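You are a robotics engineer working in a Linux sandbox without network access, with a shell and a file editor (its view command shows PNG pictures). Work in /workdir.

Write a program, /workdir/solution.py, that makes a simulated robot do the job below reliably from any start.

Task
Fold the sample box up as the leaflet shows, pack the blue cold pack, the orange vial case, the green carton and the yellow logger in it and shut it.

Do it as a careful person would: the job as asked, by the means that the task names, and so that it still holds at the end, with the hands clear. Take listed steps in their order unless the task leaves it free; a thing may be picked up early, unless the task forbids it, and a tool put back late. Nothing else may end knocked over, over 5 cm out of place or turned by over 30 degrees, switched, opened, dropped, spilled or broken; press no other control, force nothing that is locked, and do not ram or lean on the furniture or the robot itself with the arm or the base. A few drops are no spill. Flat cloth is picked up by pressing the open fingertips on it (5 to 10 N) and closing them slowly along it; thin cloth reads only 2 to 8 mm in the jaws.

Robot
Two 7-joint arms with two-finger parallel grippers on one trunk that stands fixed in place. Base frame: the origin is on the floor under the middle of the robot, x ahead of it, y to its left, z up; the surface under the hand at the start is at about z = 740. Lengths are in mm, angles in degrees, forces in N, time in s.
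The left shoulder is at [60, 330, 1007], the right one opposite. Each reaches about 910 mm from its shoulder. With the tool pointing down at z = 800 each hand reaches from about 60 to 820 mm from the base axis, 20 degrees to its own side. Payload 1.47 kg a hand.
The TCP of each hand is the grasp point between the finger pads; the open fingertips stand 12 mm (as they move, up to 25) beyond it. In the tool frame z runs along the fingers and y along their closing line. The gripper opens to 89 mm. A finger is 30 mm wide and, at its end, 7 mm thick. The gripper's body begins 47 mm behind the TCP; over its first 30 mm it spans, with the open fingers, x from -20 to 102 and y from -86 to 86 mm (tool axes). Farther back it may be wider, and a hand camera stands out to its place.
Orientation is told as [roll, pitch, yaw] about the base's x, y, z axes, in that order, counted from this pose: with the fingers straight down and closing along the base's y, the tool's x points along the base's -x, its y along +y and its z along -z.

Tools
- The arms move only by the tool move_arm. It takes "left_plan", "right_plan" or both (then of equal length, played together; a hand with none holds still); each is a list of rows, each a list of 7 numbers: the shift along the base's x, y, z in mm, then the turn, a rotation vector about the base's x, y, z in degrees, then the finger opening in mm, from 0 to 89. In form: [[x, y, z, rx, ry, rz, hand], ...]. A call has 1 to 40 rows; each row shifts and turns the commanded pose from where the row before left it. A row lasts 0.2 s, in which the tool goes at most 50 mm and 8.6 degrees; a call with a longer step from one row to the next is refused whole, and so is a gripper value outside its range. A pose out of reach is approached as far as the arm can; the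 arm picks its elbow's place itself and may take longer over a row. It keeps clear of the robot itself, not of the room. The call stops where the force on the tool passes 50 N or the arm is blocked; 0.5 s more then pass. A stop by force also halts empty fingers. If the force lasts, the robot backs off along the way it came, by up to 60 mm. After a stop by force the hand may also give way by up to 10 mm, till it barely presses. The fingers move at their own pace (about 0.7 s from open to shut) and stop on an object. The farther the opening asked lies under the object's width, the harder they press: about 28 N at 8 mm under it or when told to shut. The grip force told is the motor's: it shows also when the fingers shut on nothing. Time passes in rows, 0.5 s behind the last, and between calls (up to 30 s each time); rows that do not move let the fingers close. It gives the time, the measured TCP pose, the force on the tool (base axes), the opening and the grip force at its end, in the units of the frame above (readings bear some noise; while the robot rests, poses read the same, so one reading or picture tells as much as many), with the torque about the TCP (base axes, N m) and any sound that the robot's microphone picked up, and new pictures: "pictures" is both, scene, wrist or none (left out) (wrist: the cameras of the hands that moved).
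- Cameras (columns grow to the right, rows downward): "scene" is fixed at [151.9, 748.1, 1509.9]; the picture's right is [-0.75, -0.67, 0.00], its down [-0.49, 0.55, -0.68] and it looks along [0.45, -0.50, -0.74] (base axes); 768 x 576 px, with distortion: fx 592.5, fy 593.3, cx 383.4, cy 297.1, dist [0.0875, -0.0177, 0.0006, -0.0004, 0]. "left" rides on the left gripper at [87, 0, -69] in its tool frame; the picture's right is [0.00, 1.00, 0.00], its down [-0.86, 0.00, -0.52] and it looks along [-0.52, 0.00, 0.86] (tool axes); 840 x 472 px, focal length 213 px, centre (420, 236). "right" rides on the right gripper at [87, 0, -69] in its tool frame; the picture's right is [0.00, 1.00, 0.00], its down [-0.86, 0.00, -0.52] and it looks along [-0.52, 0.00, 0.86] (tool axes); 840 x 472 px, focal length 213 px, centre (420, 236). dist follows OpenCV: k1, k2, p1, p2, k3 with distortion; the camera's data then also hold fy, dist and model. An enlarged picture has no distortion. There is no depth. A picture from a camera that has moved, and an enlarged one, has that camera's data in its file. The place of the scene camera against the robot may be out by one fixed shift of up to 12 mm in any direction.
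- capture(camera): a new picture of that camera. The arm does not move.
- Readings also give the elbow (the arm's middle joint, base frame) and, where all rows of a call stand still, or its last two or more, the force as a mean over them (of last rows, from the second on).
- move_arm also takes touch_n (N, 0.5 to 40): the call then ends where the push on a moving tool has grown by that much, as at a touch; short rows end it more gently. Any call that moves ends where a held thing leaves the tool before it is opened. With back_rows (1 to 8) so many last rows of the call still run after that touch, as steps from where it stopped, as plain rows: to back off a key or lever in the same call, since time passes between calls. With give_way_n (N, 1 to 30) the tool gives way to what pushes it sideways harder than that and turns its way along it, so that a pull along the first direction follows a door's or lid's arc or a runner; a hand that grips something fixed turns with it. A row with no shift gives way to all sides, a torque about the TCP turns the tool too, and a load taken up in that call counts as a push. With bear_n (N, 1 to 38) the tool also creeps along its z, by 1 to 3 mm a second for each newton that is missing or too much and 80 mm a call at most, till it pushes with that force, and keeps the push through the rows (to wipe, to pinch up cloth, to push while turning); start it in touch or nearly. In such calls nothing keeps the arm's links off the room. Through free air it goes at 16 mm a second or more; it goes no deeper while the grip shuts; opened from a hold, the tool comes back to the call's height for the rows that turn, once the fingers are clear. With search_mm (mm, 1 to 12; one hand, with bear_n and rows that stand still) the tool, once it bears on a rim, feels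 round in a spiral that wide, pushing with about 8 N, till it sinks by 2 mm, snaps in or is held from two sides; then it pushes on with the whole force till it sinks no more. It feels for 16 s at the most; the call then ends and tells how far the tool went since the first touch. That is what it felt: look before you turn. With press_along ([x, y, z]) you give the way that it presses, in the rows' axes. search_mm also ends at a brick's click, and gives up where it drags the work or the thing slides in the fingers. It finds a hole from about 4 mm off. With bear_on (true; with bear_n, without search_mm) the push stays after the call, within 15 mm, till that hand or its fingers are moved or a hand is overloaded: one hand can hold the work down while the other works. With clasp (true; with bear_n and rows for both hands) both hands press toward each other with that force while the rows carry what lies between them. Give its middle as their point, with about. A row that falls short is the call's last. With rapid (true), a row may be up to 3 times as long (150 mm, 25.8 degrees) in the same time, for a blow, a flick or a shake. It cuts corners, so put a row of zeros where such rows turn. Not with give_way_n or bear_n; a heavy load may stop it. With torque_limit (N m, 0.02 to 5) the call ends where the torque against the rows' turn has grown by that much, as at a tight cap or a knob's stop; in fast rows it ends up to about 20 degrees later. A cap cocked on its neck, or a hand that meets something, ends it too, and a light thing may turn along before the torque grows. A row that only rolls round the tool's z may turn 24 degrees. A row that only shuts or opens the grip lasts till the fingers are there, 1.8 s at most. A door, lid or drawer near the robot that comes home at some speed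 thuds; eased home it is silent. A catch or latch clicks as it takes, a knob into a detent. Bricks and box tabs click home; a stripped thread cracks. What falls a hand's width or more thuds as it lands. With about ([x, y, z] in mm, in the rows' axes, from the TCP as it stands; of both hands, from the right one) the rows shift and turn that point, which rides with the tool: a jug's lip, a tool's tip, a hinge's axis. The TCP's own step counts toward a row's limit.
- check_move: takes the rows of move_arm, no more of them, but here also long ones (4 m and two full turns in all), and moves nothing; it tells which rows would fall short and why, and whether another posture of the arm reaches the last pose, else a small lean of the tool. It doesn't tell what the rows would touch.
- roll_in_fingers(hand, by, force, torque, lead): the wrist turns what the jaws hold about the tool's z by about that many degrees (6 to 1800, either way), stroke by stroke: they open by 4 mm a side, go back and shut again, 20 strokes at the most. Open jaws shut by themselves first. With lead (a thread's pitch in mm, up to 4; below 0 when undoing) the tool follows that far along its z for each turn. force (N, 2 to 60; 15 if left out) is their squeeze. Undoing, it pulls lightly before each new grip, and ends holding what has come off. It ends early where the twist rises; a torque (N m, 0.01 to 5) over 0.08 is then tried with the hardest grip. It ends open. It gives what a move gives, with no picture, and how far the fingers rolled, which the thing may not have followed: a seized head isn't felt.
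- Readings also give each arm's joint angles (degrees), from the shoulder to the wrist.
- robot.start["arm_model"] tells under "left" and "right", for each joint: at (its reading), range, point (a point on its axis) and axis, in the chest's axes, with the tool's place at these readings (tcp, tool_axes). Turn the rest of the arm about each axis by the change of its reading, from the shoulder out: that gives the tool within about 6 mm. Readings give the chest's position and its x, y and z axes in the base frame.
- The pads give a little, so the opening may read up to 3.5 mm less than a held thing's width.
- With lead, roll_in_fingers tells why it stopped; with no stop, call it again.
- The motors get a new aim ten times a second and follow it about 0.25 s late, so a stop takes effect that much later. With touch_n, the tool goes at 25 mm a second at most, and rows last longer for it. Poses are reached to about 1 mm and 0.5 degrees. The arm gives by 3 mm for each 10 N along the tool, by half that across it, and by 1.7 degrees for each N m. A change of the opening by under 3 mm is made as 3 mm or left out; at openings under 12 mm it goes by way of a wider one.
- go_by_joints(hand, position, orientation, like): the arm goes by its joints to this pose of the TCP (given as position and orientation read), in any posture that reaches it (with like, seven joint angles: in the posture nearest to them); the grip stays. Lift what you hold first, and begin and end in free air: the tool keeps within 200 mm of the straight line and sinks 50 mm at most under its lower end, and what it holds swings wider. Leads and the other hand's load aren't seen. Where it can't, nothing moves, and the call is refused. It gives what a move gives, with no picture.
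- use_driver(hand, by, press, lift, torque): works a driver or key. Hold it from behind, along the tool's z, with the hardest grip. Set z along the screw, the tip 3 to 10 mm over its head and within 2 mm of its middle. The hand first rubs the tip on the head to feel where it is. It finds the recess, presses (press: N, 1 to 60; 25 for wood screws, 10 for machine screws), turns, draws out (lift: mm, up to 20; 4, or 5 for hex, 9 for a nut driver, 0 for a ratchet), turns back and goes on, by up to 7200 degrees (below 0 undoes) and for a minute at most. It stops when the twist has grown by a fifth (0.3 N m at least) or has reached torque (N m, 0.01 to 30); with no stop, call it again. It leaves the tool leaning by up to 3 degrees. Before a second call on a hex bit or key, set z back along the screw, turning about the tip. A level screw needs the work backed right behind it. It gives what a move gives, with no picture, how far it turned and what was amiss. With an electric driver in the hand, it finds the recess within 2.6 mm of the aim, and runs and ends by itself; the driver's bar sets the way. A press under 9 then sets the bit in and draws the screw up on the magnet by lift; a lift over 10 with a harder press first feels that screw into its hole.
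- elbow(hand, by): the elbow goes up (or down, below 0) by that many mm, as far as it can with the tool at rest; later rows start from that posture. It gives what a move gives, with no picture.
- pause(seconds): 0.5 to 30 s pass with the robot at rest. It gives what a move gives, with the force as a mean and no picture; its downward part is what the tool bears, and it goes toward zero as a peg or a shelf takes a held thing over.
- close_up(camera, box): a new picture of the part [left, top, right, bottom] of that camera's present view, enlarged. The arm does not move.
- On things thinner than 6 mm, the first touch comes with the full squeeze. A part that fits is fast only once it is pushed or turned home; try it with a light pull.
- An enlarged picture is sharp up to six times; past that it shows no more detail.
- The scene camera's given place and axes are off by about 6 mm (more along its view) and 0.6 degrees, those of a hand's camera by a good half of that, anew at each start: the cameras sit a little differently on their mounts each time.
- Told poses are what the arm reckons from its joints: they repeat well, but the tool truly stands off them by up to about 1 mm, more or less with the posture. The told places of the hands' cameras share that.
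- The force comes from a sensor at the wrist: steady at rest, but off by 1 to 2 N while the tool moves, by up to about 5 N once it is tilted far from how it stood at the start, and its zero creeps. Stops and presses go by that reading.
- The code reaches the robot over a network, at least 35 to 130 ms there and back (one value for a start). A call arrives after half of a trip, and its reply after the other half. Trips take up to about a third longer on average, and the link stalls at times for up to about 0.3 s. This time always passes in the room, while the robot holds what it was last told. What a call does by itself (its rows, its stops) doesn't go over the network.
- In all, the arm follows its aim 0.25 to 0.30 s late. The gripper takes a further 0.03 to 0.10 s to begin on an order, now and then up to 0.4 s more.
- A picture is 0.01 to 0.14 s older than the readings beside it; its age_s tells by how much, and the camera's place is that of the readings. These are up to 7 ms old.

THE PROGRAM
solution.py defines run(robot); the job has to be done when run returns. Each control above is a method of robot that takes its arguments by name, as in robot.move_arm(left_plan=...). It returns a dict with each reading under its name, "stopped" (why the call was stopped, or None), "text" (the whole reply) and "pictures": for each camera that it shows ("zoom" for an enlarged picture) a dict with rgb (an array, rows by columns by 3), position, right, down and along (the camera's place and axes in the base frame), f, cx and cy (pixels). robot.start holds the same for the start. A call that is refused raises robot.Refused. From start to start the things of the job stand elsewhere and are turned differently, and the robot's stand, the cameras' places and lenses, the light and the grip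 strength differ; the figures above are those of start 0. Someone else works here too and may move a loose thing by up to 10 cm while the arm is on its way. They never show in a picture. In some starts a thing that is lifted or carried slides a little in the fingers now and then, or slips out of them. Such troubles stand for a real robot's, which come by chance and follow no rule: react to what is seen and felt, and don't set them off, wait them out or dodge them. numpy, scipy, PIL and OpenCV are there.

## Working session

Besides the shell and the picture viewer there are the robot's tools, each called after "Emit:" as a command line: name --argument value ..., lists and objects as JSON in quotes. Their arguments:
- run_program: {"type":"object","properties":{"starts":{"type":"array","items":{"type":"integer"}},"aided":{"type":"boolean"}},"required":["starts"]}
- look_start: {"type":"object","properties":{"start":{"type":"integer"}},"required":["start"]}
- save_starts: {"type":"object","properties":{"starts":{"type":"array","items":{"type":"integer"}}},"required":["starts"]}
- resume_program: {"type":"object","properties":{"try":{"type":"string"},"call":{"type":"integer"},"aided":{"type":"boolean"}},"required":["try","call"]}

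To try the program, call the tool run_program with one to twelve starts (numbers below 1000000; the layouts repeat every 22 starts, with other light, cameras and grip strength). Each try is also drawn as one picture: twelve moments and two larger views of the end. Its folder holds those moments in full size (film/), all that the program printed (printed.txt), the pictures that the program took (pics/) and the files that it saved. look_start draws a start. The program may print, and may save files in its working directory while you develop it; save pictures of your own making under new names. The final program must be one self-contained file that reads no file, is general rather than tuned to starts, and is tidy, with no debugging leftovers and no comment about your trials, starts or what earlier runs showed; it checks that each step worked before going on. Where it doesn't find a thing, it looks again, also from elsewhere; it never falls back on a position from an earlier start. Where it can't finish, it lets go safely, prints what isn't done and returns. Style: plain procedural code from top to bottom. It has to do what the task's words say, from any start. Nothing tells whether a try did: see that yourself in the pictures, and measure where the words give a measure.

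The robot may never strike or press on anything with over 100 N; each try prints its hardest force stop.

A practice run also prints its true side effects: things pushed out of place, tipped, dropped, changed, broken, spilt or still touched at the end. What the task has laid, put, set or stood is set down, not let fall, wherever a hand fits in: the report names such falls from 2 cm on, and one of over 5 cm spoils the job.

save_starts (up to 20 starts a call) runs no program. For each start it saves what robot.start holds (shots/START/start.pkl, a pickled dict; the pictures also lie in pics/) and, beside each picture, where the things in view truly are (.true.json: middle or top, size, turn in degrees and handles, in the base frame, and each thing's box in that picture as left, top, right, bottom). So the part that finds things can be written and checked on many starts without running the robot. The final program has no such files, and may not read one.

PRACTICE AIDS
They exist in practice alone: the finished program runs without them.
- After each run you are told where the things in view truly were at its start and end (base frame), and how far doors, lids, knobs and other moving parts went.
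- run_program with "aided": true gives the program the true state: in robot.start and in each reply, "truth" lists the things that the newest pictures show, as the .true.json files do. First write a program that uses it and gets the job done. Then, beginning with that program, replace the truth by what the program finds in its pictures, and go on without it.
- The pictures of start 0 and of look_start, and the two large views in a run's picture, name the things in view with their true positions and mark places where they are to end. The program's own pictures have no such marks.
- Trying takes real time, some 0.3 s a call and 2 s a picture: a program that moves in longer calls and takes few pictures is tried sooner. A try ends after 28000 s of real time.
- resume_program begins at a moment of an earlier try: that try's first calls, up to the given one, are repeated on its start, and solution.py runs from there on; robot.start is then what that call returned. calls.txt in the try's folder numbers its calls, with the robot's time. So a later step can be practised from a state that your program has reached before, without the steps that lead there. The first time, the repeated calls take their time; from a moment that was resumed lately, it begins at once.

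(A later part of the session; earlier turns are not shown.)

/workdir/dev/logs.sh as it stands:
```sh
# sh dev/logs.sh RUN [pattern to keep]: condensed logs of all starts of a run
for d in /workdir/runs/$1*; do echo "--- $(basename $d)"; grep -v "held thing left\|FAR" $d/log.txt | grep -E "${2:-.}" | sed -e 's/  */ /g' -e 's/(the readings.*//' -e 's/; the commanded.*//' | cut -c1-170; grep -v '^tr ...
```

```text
truly, at the end (base frame, mm): sample box middle [523.0, 96.0, 741.0], turned 0.0 degrees; blue cold pack middle [484.0, 128.0, 753.0], turned -180.0 degrees; sample box inside top [523.0, 97.0, 743.0], turned 0.0 degrees; yellow logger middle [568.0, 132.0, 752.0], turned 90.0 degrees; sample box wall top middle [523.0, 17.0, 794.0], turned to 90.7 degrees (shut 90.0, open 0.0); sample box front wall middle [523.0, 14.0, 768.0], turned to 89.5 degrees (shut 90.0, open 0.0); sample box inner wall middle [523.0, 21.0, 768.0], turned to 88.5 degrees (shut 90.0, open 0.0); sample box lid flap middle [523.0, 25.0, 770.0], turned to 88.0 degrees (shut 90.0, open 0.0); sample box right front ear middle [595.0, 17.0, 768.0], turned to 89.6 degrees (shut 90.0, open 0.0); sample box lid middle [523.0, 102.0, 793.0], turned to 91.9 degrees (shut 90.0, open 0.0); sample box left lid wing middle [430.0, 99.0, 773.0], turned to 98.9 degrees (shut 90.0, open 0.0); sample box left side middle [422.0, 96.0, 768.0], turned to 90.3 degrees (shut 90.0, open 0.0); sample box right lid wing middle [619.0, 98.0, 773.0], turned to 95.3 degrees (shut 90.0, open 0.0); sample box right side middle [625.0, 95.0, 768.0], turned to 89.3 degrees (shut 90.0, open 0.0); sample box left back ear middle [452.0, 174.0, 768.0], turned to 90.0 degrees (shut 90.0, open 0.0); sample box back wall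 middle [524.0, 178.0, 768.0], turned to 88.9 degrees (shut 90.0, open 0.0)
truly, parts that move: sample box left back ear turns from 90 (shut) to 0 (open) degrees: 0 at the start, -68 to 159 on the way, 90 at the end; sample box left side turns from 90 (shut) to 0 (open) degrees: 0 at the start, 0 to 157.6 on the way, 90.3 at the end; sample box left lid wing turns from 90 (shut) to 0 (open) degrees: 0 at the start, 0 to 166.1 on the way, 98.9 at the end; sample box back wall turns from 90 (shut) to 0 (open) degrees: -0 at the start, -0.5 to 90.5 on the way, 88.9 at the end; sample box lid turns from 90 (shut) to 0 (open) degrees: 0 at the start, 0 to 91.9 on the way, 91.9 at the end; sample box left front ear turns from 90 (shut) to 0 (open) degrees: -0 at the start, -68.1 to 158.8 on the way, 89.6 at the end; sample box front wall turns from 90 (shut) to 0 (open) degrees: -0 at the start, -0 to 90.6 on the way, 89.5 at the end; sample box wall top turns from 90 (shut) to 0 (open) degrees: -0 at the start, -0 to 98.3 on the way, 90.7 at the end
The box is folded, packed and shut.

start 111: the program ran to its end; ended at 317 s after 159 calls; force stops 0; side effects: none; picture: runs/074_start111/film.png
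truly, at the start (base frame, mm): sample box middle [634.0, 112.0, 741.0], turned 21.0 degrees; blue cold pack middle [660.0, -182.0, 750.0], turned 108.0 degrees; sample box inside top [633.0, 114.0, 743.0], turned 21.0 degrees; orange vial case middle [542.0, -132.0, 751.0], turned -21.0 degrees; green carton middle [480.0, -244.0, 751.0], turned -81.0 degrees; yellow logger middle [550.0, -245.0, 749.0], turned 167.0 degrees; sample box left back ear middle [476.0, 168.0, 741.0], turned to 0.0 degrees (shut 90.0, open 0.0); sample box left lid wing middle [449.0, 272.0, 741.0], turned to 0.0 degrees (shut 90.0, open 0.0); sample box left side middle [514.0, 67.0, 741.0], turned to 0.0 degrees (shut 90.0, open 0.0); sample box back wall middle [596.0, 214.0, 741.0], turned to -0.0 degrees (shut 90.0, open 0.0); sample box lid middle [560.0, 310.0, 741.0], turned to 0.0 degrees (shut 90.0, open 0.0); sample box left front ear middle [552.0, -33.0, 741.0], turned to -0.0 degrees (shut 90.0, open 0.0); sample box inner wall middle [693.0, -45.0, 741.0], turned to -0.0 degrees (shut 90.0, open 0.0); sample box wall top middle [682.0, -17.0, 741.0], turned to -0.0 degrees (shut 90.0, open 0.0); sample box lid flap middle [525.0, 402.0, 741.0], turned to 0.0 degrees (shut 90.0, open 0.0); sample box front wall middle [672.0, 11.0, 741.0], turned to -0.0 degrees (shut 90.0, open 0.0)
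truly, at the end (base frame, mm): sample box middle [543.0, 236.0, 742.0], turned 1.0 degrees; blue cold pack middle [660.0, -182.0, 750.0], turned 108.0 degrees; sample box inside top [543.0, 237.0, 743.0], turned 1.0 degrees; orange vial case middle [542.0, -132.0, 751.0], turned -21.0 degrees; green carton middle [480.0, -244.0, 751.0], turned -81.0 degrees; yellow logger middle [550.0, -245.0, 749.0], turned 167.0 degrees; sample box right back ear middle [615.0, 314.0, 769.0], turned to 91.9 degrees (shut 90.0, open 0.0); sample box left back ear middle [469.0, 312.0, 768.0], turned to 91.8 degrees (shut 90.0, open 0.0); sample box right front ear middle [618.0, 159.0, 769.0], turned to 90.9 degrees (shut 90.0, open 0.0); sample box left front ear middle [472.0, 157.0, 768.0], turned to 92.0 degrees (shut 90.0, open 0.0); sample box wall top middle [545.0, 97.0, 742.0], turned to -0.0 degrees (shut 90.0, open 0.0); sample box inner wall middle [546.0, 68.0, 742.0], turned to -0.0 degrees (shut 90.0, open 0.0); sample box back wall middle [541.0, 344.0, 741.0], turned to -0.0 degrees (shut 90.0, open 0.0); sample box front wall middle [545.0, 127.0, 742.0], turned to 0.0 degrees (shut 90.0, open 0.0); sample box right side middle [646.0, 237.0, 768.0], turned to 87.4 degrees (shut 90.0, open 0.0); sample box left side middle [441.0, 234.0, 768.0], turned to 89.2 degrees (shut 90.0, open 0.0)
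truly, parts that move: sample box left back ear turns from 90 (shut) to 0 (open) degrees: 0 at the start, -67.9 to 158.3 on the way, 91.8 at the end; sample box left lid wing turns from 90 (shut) to 0 (open) degrees: 0 at the start, 0 to 0 on the way, 0 at the end; sample box left side turns from 90 (shut) to 0 (open) degrees: 0 at the start, 0 to 157.6 on the way, 89.2 at the end; sample box back wall turns from 90 (shut) to 0 (open) degrees: -0 at the start, -0 to -0 on the way, -0 at the end; sample box lid turns from 90 (shut) to 0 (open) degrees: 0 at the start, 0 to 0 on the way, -0 at the end; sample box left front ear turns from 90 (shut) to 0 (open) degrees: -0 at the start, -68 to 158.8 on the way, 92 at the end; sample box inner wall turns from 90 (shut) to 0 (open) degrees: -0 at the start, -0 to -0 on the way, -0 at the end; sample box wall top turns from 90 (shut) to 0 (open) degrees: -0 at the start, -0 to -0 on the way, -0 at the end
Stopped: the front wall would not come off the table. Not done: fold the front wall over; fold the lid's wings and flap; raise the back wall; pack the things; shut the lid.

start 112: the program ran to its end; ended at 736 s after 357 calls; force stops 0; side effects: none; picture: runs/074_start112/film.png
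truly, at the start (base frame, mm): sample box middle [575.0, 99.0, 741.0], turned 14.0 degrees; blue cold pack middle [610.0, -240.0, 750.0], turned -127.0 degrees; sample box inside top [575.0, 101.0, 743.0], turned 14.0 degrees; orange vial case middle [466.0, -117.0, 751.0], turned 153.0 degrees; green carton middle [722.0, -162.0, 751.0], turned -172.0 degrees; yellow logger middle [777.0, -251.0, 749.0], turned -8.0 degrees; sample box back wall middle [550.0, 204.0, 741.0], turned to -0.0 degrees (shut 90.0, open 0.0); sample box right back ear middle [674.0, 234.0, 741.0], turned to 0.0 degrees (shut 90.0, open 0.0); sample box lid middle [525.0, 304.0, 741.0], turned to -0.0 degrees (shut 90.0, open 0.0); sample box right lid wing middle [638.0, 336.0, 741.0], turned to 0.0 degrees (shut 90.0, open 0.0); sample box right side middle [700.0, 130.0, 741.0], turned to 0.0 degrees (shut 90.0, open 0.0); sample box left back ear middle [425.0, 173.0, 741.0], turned to 0.0 degrees (shut 90.0, open 0.0); sample box left lid wing middle [410.0, 280.0, 741.0], turned to 0.0 degrees (shut 90.0, open 0.0); sample box lid flap middle [501.0, 400.0, 741.0], turned to 0.0 degrees (shut 90.0, open 0.0); sample box left side middle [451.0, 69.0, 741.0], turned to 0.0 degrees (shut 90.0, open 0.0); sample box front wall middle [601.0, -6.0, 741.0], turned to -0.0 degrees (shut 90.0, open 0.0)
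truly, at the end (base frame, mm): sample box middle [522.0, 102.0, 741.0], turned 0.0 degrees; blue cold pack middle [482.0, 134.0, 753.0], turned -180.0 degrees; sample box inside top [522.0, 104.0, 743.0], turned 0.0 degrees; green carton middle [479.0, 73.0, 754.0], turned -180.0 degrees; yellow logger middle [565.0, 140.0, 752.0], turned -89.0 degrees; sample box wall top middle [522.0, 24.0, 794.0], turned to 92.7 degrees (shut 90.0, open 0.0); sample box front wall middle [522.0, 20.0, 768.0], turned to 89.5 degrees (shut 90.0, open 0.0); sample box inner wall middle [522.0, 27.0, 768.0], turned to 86.5 degrees (shut 90.0, open 0.0); sample box lid flap middle [522.0, 32.0, 770.0], turned to 86.5 degrees (shut 90.0, open 0.0); sample box right front ear middle [595.0, 24.0, 768.0], turned to 89.6 degrees (shut 90.0, open 0.0); sample box lid middle [522.0, 109.0, 793.0], turned to 93.3 degrees (shut 90.0, open 0.0); sample box left lid wing middle [428.0, 106.0, 773.0], turned to 98.9 degrees (shut 90.0, open 0.0); sample box left side middle [421.0, 102.0, 768.0], turned to 90.3 degrees (shut 90.0, open 0.0); sample box right lid wing middle [617.0, 107.0, 773.0], turned to 95.2 degrees (shut 90.0, open 0.0); sample box right side middle [624.0, 103.0, 768.0], turned to 89.8 degrees (shut 90.0, open 0.0); sample box left back ear middle [450.0, 180.0, 768.0], turned to 89.5 degrees (shut 90.0, open 0.0)
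truly, parts that move: sample box back wall turns from 90 (shut) to 0 (open) degrees: -0 at the start, -0.4 to 90.5 on the way, 87.7 at the end; sample box right back ear turns from 90 (shut) to 0 (open) degrees: 0 at the start, -27.9 to 157.8 on the way, 89.5 at the end; sample box lid turns from 90 (shut) to 0 (open) degrees: -0 at the start, -0.3 to 93.3 on the way, 93.3 at the end; sample box right lid wing turns from 90 (shut) to 0 (open) degrees: 0 at the start, 0 to 166.8 on the way, 95.2 at the end; sample box right side turns from 90 (shut) to 0 (open) degrees: 0 at the start, 0 to 146.8 on the way, 89.8 at the end; sample box left back ear turns from 90 (shut) to 0 (open) degrees: 0 at the start, -63.7 to 158.7 on the way, 89.5 at the end; sample box left lid wing turns from 90 (shut) to 0 (open) degrees: 0 at the start, -0.3 to 166.3 on the way, 98.9 at the end; sample box lid flap turns from 90 (shut) to 0 (open) degrees: 0 at the start, 0 to 106 on the way, 86.5 at the end
The box is folded, packed and shut.

start 117: the program ran to its end; ended at 688 s after 338 calls; force stops 0; side effects: none; picture: runs/074_start117/film.png
truly, at the start (base frame, mm): sample box middle [563.0, 126.0, 741.0], turned 142.0 degrees; blue cold pack middle [679.0, -302.0, 750.0], turned 102.0 degrees; sample box inside top [562.0, 124.0, 743.0], turned 142.0 degrees; orange vial case middle [547.0, -218.0, 751.0], turned 65.0 degrees; green carton middle [697.0, -182.0, 751.0], turned -150.0 degrees; yellow logger middle [490.0, -370.0, 749.0], turned 8.0 degrees; sample box right back ear middle [396.0, 119.0, 741.0], turned to 0.0 degrees (shut 90.0, open 0.0); sample box right lid wing middle [339.0, 28.0, 741.0], turned to 0.0 degrees (shut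 90.0, open 0.0); sample box back wall middle [497.0, 40.0, 741.0], turned to -0.0 degrees (shut 90.0, open 0.0); sample box lid middle [434.0, -41.0, 741.0], turned to -0.0 degrees (shut 90.0, open 0.0); sample box right side middle [461.0, 204.0, 741.0], turned to 0.0 degrees (shut 90.0, open 0.0); sample box lid flap middle [373.0, -119.0, 741.0], turned to 0.0 degrees (shut 90.0, open 0.0); sample box left lid wing middle [524.0, -116.0, 741.0], turned to 0.0 degrees (shut 90.0, open 0.0); sample box left back ear middle [598.0, -38.0, 741.0], turned to 0.0 degrees (shut 90.0, open 0.0); sample box right front ear middle [527.0, 289.0, 741.0], turned to -0.0 degrees (shut 90.0, open 0.0); sample box left side middle [664.0, 47.0, 741.0], turned to 0.0 degrees (shut 90.0, open 0.0)
truly, at the end (base frame, mm): sample box middle [522.0, 100.0, 741.0], turned 0.0 degrees; blue cold pack middle [482.0, 132.0, 753.0], turned -180.0 degrees; sample box inside top [522.0, 102.0, 743.0], turned 0.0 degrees; green carton middle [480.0, 69.0, 754.0], turned -180.0 degrees; sample box wall top middle [522.0, 22.0, 794.0], turned to 92.8 degrees (shut 90.0, open 0.0); sample box front wall middle [522.0, 18.0, 768.0], turned to 89.5 degrees (shut 90.0, open 0.0); sample box inner wall middle [522.0, 25.0, 768.0], turned to 86.4 degrees (shut 90.0, open 0.0); sample box lid flap middle [522.0, 30.0, 769.0], turned to 86.3 degrees (shut 90.0, open 0.0); sample box right front ear middle [594.0, 22.0, 768.0], turned to 89.6 degrees (shut 90.0, open 0.0); sample box lid middle [522.0, 107.0, 793.0], turned to 93.5 degrees (shut 90.0, open 0.0); sample box left lid wing middle [428.0, 104.0, 773.0], turned to 98.9 degrees (shut 90.0, open 0.0); sample box left side middle [420.0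, 100.0, 768.0], turned to 90.1 degrees (shut 90.0, open 0.0); sample box right lid wing middle [617.0, 104.0, 772.0], turned to 94.8 degrees (shut 90.0, open 0.0); sample box right side middle [623.0, 100.0, 768.0], turned to 89.9 degrees (shut 90.0, open 0.0); sample box left back ear middle [450.0, 178.0, 768.0], turned to 89.5 degrees (shut 90.0, open 0.0); sample box back wall middle [522.0, 183.0, 768.0], turned to 87.7 degrees (shut 90.0, open 0.0)
truly, parts that move: sample box right back ear turns from 90 (shut) to 0 (open) degrees: 0 at the start, -27.9 to 158.7 on the way, 89.5 at the end; sample box right lid wing turns from 90 (shut) to 0 (open) degrees: 0 at the start, 0 to 162.1 on the way, 94.8 at the end; sample box back wall turns from 90 (shut) to 0 (open) degrees: -0 at the start, -0.4 to 90.5 on the way, 87.7 at the end; sample box lid turns from 90 (shut) to 0 (open) degrees: -0 at the start, -0.4 to 93.5 on the way, 93.5 at the end; sample box right side turns from 90 (shut) to 0 (open) degrees: 0 at the start, 0 to 146.7 on the way, 89.9 at the end; sample box lid flap turns from 90 (shut) to 0 (open) degrees: 0 at the start, 0 to 110 on the way, 86.3 at the end; sample box left lid wing turns from 90 (shut) to 0 (open) degrees: 0 at the start, 0 to 166.2 on the way, 98.9 at the end; sample box left back ear turns from 90 (shut) to 0 (open) degrees: 0 at the start, -51.4 to 158.7 on the way, 89.5 at the end
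The box is folded, packed and shut.
```

```bash
cd /workdir; grep -v "held thing\|FAR" runs/074_start111/log.txt | cut -c1-150 | sed -n '/== 2/,$p'; echo; sh dev/logs.sh 074 "BAD|STOP|FAIL|LOST|ASKEW|TEXT" | grep -v "The box is folded"; grep -h "pry[0-9] f " runs/07[14]*/log.txt | cut -c1-80 | paste - - | sed 's/  */ /g' | head -50
```

```text
#69 t161 == 2 box[541.3 237.9   1.2] NbE-38 NfE-38 NS94 FbE-13 FfE-13 FS87
  look#71 l ok n271/283 a[0 0] err[-0.6  0.2  0.1] FbE-13/-13 FfE-14/-13 FS88/87 NbE-38/-38 NfE-39/-38 NS95/94
  look#77 l ok n249/276 a[0 0] err[-0.9  0.5 -0.2] FbE90/92 FfE-14/-13 FS89/88 NbE-38/-38 NfE-39/-38 NS95/94
  look#83 l ok n226/261 a[0 0] err[0.2 0.1 0.1] FbE90/92 FfE-13/-13 FS89/88 NbE90/92 NfE-38/-38 NS90/90
  look#86 l ok n290/327 a[0 0] err[-0.1  0.3 -0.5] FfE-14/-13 FS89/88 NfE-37 NS91/90
#89 t204 hold  l tip[ 0.8 57.8  4.8] F[-11.3   0.4  33.2] g0 NbE92 NfE-38 NS90 FbE92 FfE-13 FS88
  look#91 r ok n244/261 a[0 0] err[ 0.9 -1.1 -0.3] FfE-14/-13 FS88/88 NfE-38/-38 NS90/90
  look#97 r ok n224/253 a[0 0] err[ 0.3 -1.  -0. ] FfE90/91 FS88/87 NfE-37 NS91/90
  look#103 r ok n200/241 a[0 0] err[ 1.5 -1.2 -0.1] FfE89/91 FS89/87 NfE90/92 NS90/89
#103 t236 == 3 box[544.5 232.8   0.6] 
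  look#105 r ok n184/222 a[0 0] err[-1.  -0.6  0.1] FS87/87 NS91/89
    pry0 f #108 out107.4 z1.2 push2.7 up-3.9 ['0']
  look#110 r ok n181/218 a[0 0] err[-0.8 -0.3  0.1] FS87/87 NS91/89
    pry1 f #113 out106.4 z1.4 push2.1 up-3.6 ['0']
  look#115 r ok n183/219 a[0 0] err[-0.7 -1.3  0.1] FS87/87 NS91/89
    pry2 f #118 out105.9 z1.4 push1.0 up-2.1 ['0']
  look#120 r ok n177/216 a[0 0] err[-0.3 -1.4  0. ] FS87/87 NS91/89
    pry3 f #123 out106.2 z1.4 push1.5 up-3.1 ['0']
  look#125 r ok n180/218 a[0 0] err[-0.4 -1.5  0. ] FS87/87 NS91/89
    pry4 f #128 out108.0 z0.9 push3.0 up-4.1 ['0']
  look#131 r ok n181/216 a[0 0] err[-0.2 -1.2 -0. ] FS87/87 NS91/89
    pry5 f #134 out106.1 z1.2 push2.3 up-3.0 ['0']
  look#136 r ok n183/219 a[0 0] err[-0.9 -1.4 -0.1] FS87/87 NS92/89
    pry6 f #139 out107.3 z1.3 push1.9 up-3.1 ['0']
  look#141 r ok n180/218 a[0 0] err[-0.7 -1.5 -0.1] FS87/87 NS91/89
    pry7 f #144 out106.4 z1.3 push2.2 up-3.8 ['-0']
  look#146 r ok n177/219 a[0 0] err[-1.1 -1.4 -0. ] FS87/87 NS89/89
    pry8 f #149 out106.6 z1.2 push2.5 up-3.2 ['-0']
  look#151 r ok n183/219 a[0 0] err[-0.8 -1.2 -0.1] FS87/87 NS91/89
    pry9 f #154 out107.2 z1.2 push2.1 up-2.6 ['-0']
FAILED pry:1015 < push_up:1023 < set_fold:1044 < close_front:1221 the front wall would not come off the table

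--- 074_start101
--- 074_start102
 LOST o #23 in take w52.8 f0.0 tip[ 49.2 -328.2 4.7]
 LOST b #268 in carry w42.8 f0.0 tip[ 35.5 -206.3 36.6]
 LOST o #305 in carry w31.9 f0.1 tip[ 25.5 -145. 37.1]
--- 074_start103
 LOST o #288 in carry w32.3 f0.1 tip[ 26. -143.9 36.7]
--- 074_start104
--- 074_start105
 LOST b #25 in carry w43.3 f0.0 tip[ 27.7 -383.8 37.6]
--- 074_start106
--- 074_start107
--- 074_start110
 LOST o #24 in take w32.9 f0.1 tip[-211.4 -224.1 3.1]
--- 074_start111
FAILED pry:1015 < push_up:1023 < set_fold:1044 < close_front:1221 the front wall would not come off the table
Stopped: the front wall would not come off the table. Not done: fold the front wall over; fold the lid's wings and flap; raise the back wall; pack the things; shut the lid.
--- 074_start112
--- 074_start117
--- 074_start99
 pry0 f #106 out110.2 z-0.5 push5.2 up-1.6 ['0']	 pry0 f #110 out63.3 z66.7 push-0.2 up0.0 ['-0']
 pry1 f #116 out109.4 z-0.7 push5.0 up-3.4 ['-0']	 pry1 f #120 out64.3 z66.6 push2.9 up-0.7 ['24']
 pry0 f #128 out109.9 z0.3 push5.3 up-2.5 ['-0']	 pry0 f #132 out63.7 z67.3 push-0.0 up-0.1 ['-0']
 pry1 f #138 out109.0 z0.6 push4.6 up-4.1 ['-0']	 pry1 f #142 out64.8 z65.7 push3.6 up-1.0 ['19']
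 pry0 f #148 out111.0 z1.2 push8.0 up-5.1 ['-0']	 pry0 f #151 out64.7 z66.6 push-0.0 up0.1 ['-0']
 pry1 f #157 out110.5 z1.2 push6.8 up-4.9 ['-0']	 pry1 f #161 out66.3 z66.6 push3.6 up-0.6 ['21']
 pry0 f #106 out110.8 z0.6 push7.3 up-5.4 ['0']	 pry0 f #110 out63.2 z66.8 push-0.0 up-0.2 ['-0']
 pry1 f #116 out108.6 z0.7 push5.3 up-4.5 ['-0']	 pry1 f #120 out64.6 z66.3 push3.5 up-1.1 ['24']
 pry0 f #106 out110.2 z0.4 push6.2 up-4.1 ['-0']	 pry0 f #110 out62.8 z66.9 push0.5 up-0.1 ['-0']
 pry1 f #116 out109.1 z0.3 push6.9 up-4.8 ['-0']	 pry1 f #120 out64.4 z66.3 push3.2 up-1.1 ['25']
 pry0 f #125 out110.3 z0.5 push6.5 up-3.6 ['-0']	 pry0 f #129 out63.2 z66.7 push-0.4 up0.5 ['-0']
 pry1 f #135 out108.6 z0.4 push6.5 up-4.1 ['-0']	 pry1 f #139 out65.0 z66.2 push3.9 up-1.0 ['22']
 pry0 f #117 out110.2 z0.5 push6.3 up-3.5 ['-0']	 pry0 f #121 out62.8 z67.2 push0.0 up-0.1 ['-0']
 pry1 f #127 out107.9 z0.3 push3.1 up-3.4 ['-0']	 pry1 f #130 out64.8 z66.0 push3.1 up-0.6 ['24']
 pry0 f #136 out110.9 z0.5 push7.0 up-3.1 ['-0']	 pry0 f #140 out63.6 z66.6 push-0.1 up0.2 ['-0']
 pry1 f #146 out109.6 z0.6 push6.3 up-5.2 ['-0']	 pry1 f #150 out64.3 z65.7 push3.0 up-0.6 ['19']
 pry0 f #108 out110.5 z0.6 push8.5 up-4.3 ['0']	 pry0 f #112 out64.6 z67.6 push0.2 up-0.2 ['0']
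 pry1 f #118 out109.3 z0.3 push5.5 up-3.3 ['-0']	 pry1 f #121 out65.4 z66.4 push2.8 up0.0 ['26']
 pry0 f #106 out110.5 z1.2 push7.0 up-5.1 ['-0']	 pry0 f #110 out63.8 z67.1 push0.0 up0.0 ['0']
 pry1 f #116 out109.2 z1.2 push5.6 up-4.1 ['-0']	 pry1 f #120 out65.0 z66.0 push4.2 up-1.6 ['24']
 pry0 f #118 out107.9 z2.9 push2.9 up-4.4 ['-0']	 pry0 f #122 out53.2 z67.0 push-0.1 up0.1 ['-0']
 pry1 f #128 out110.5 z0.4 push8.1 up-4.5 ['-0']	 pry1 f #132 out63.1 z66.0 push0.5 up-0.3 ['0']
 pry2 f #138 out108.2 z0.4 push4.3 up-1.5 ['-0']	 pry2 f #142 out63.1 z67.8 push2.8 up-0.1 ['26']
 pry0 f #117 out109.6 z1.1 push4.6 up-4.3 ['0']	 pry0 f #121 out62.8 z66.2 push-0.1 up-0.2 ['-0']
 pry1 f #127 out108.1 z1.2 push3.4 up-3.6 ['-0']	 pry1 f #130 out63.5 z66.1 push3.1 up-0.3 ['25']
 pry0 f #129 out110.6 z0.3 push6.5 up-3.6 ['0']	 pry0 f #133 out62.6 z66.3 push0.2 up-0.1 ['-0']
 pry1 f #139 out109.1 z0.1 push5.1 up-3.6 ['-0']	 pry1 f #143 out63.8 z66.4 push3.6 up-0.9 ['26']
 pry0 f #132 out109.7 z0.5 push6.2 up-2.9 ['-0']	 pry0 f #135 out64.3 z67.0 push0.0 up-0.1 ['0']
 pry1 f #141 out109.1 z0.4 push5.0 up-3.7 ['-0']	 pry1 f #145 out64.1 z66.4 push3.9 up-1.7 ['19']
 pry0 f #120 out110.2 z0.5 push6.7 up-4.3 ['-0']	 pry0 f #124 out63.3 z66.7 push0.1 up0.3 ['-0']
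 pry1 f #130 out108.4 z0.5 push4.6 up-3.2 ['-0']	 pry1 f #134 out63.4 z67.0 push3.4 up-1.1 ['24']
 pry0 f #131 out110.5 z0.7 push6.4 up-3.3 ['-0']	 pry0 f #135 out62.9 z67.2 push-0.1 up0.3 ['-0']
 pry1 f #141 out109.1 z0.5 push4.6 up-3.5 ['-0']	 pry1 f #145 out64.1 z66.5 push3.7 up-1.3 ['24']
 pry0 f #145 out110.5 z0.4 push7.0 up-3.8 ['-0']	 pry0 f #149 out63.4 z67.4 push-0.1 up0.2 ['-0']
 pry1 f #155 out109.0 z0.2 push5.6 up-3.3 ['-0']	 pry1 f #159 out65.4 z66.3 push3.6 up-1.4 ['24']
 pry0 f #109 out110.3 z0.6 push5.9 up-3.9 ['-0']	 pry0 f #113 out63.2 z66.8 push0.0 up0.1 ['-0']
 pry1 f #119 out109.0 z0.6 push5.5 up-3.4 ['-0']	 pry1 f #123 out65.1 z66.9 push3.7 up-1.5 ['23']
 pry0 f #131 out109.9 z0.2 push6.3 up-3.8 ['-0']	 pry0 f #135 out62.3 z67.1 push-0.3 up0.4 ['-0']
 pry1 f #141 out108.4 z0.4 push3.3 up-2.3 ['-0']	 pry1 f #145 out63.9 z66.1 push3.5 up-1.1 ['24']
 pry0 f #137 out111.2 z-0.0 push7.3 up-3.0 ['-0']	 pry0 f #141 out64.7 z66.7 push-0.1 up0.2 ['-0']
 pry1 f #147 out110.6 z-0.1 push6.3 up-3.9 ['-0']	 pry1 f #151 out66.1 z66.3 push3.5 up-1.0 ['24']
 pry0 f #108 out107.4 z1.2 push2.7 up-3.9 ['0']	 pry1 f #113 out106.4 z1.4 push2.1 up-3.6 ['0']
 pry2 f #118 out105.9 z1.4 push1.0 up-2.1 ['0']	 pry3 f #123 out106.2 z1.4 push1.5 up-3.1 ['0']
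 pry4 f #128 out108.0 z0.9 push3.0 up-4.1 ['0']	 pry5 f #134 out106.1 z1.2 push2.3 up-3.0 ['0']
 pry6 f #139 out107.3 z1.3 push1.9 up-3.1 ['0']	 pry7 f #144 out106.4 z1.3 push2.2 up-3.8 ['-0']
 pry8 f #149 out106.6 z1.2 push2.5 up-3.2 ['-0']	 pry9 f #154 out107.2 z1.2 push2.1 up-2.6 ['-0']
 pry0 f #129 out110.3 z0.2 push7.5 up-2.7 ['-0']	 pry0 f #133 out62.9 z67.8 push0.0 up0.1 ['-0']
 pry1 f #139 out108.6 z0.2 push4.5 up-2.8 ['-0']	 pry1 f #143 out65.0 z65.7 push3.6 up-1.2 ['20']
 pry0 f #110 out110.3 z0.9 push6.6 up-4.6 ['-0']	 pry0 f #114 out62.7 z67.2 push-0.5 up0.1 ['-0']
 pry1 f #120 out108.9 z0.5 push5.7 up-5.0 ['-0']	 pry1 f #123 out65.0 z65.8 push3.5 up-0.8 ['24']
```

```bash
cd /workdir && grep -n "def " dev/p4_fold.py
```

```text
10:def holder(hand, u, v, lean=25, turned=0):
15:def hold(hand, pose):
27:def flap(name, crease, inward, length, yaw, spring=1.5, most=173, curl=0.04):
37:def flap_pose(part, out, z, opening, tilt):
42:def flap_contact(part, angle):
52:def pry(hand, part):
54:    def push():
88:def push_up(hand, part, angle):
107:def set_fold(hand, part, angle, seconds, least, stand):
127:def side_wall(sign, facing=1):
131:def carry_box(hand, *places):
141:def work_places():
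150:def clear_the_way():
157:def stands_at(place):
161:def slide_blank():
184:def bring_to_work_place():
194:def raise_sides():
201:def sweep_ear(hand, sign, angle):
205:    def pose(u, v, opening, z=10.0):
223:def fold_two_ears(hand):
239:def fold_ears():
246:def roll_inner_wall(part):
250:    def leading(crease, angle, radius):
270:def press_tabs_home():
289:def close_front():
301:def slide_tray():
315:def lid_wing(sign, v):
319:def fold_wings_and_flap():
```

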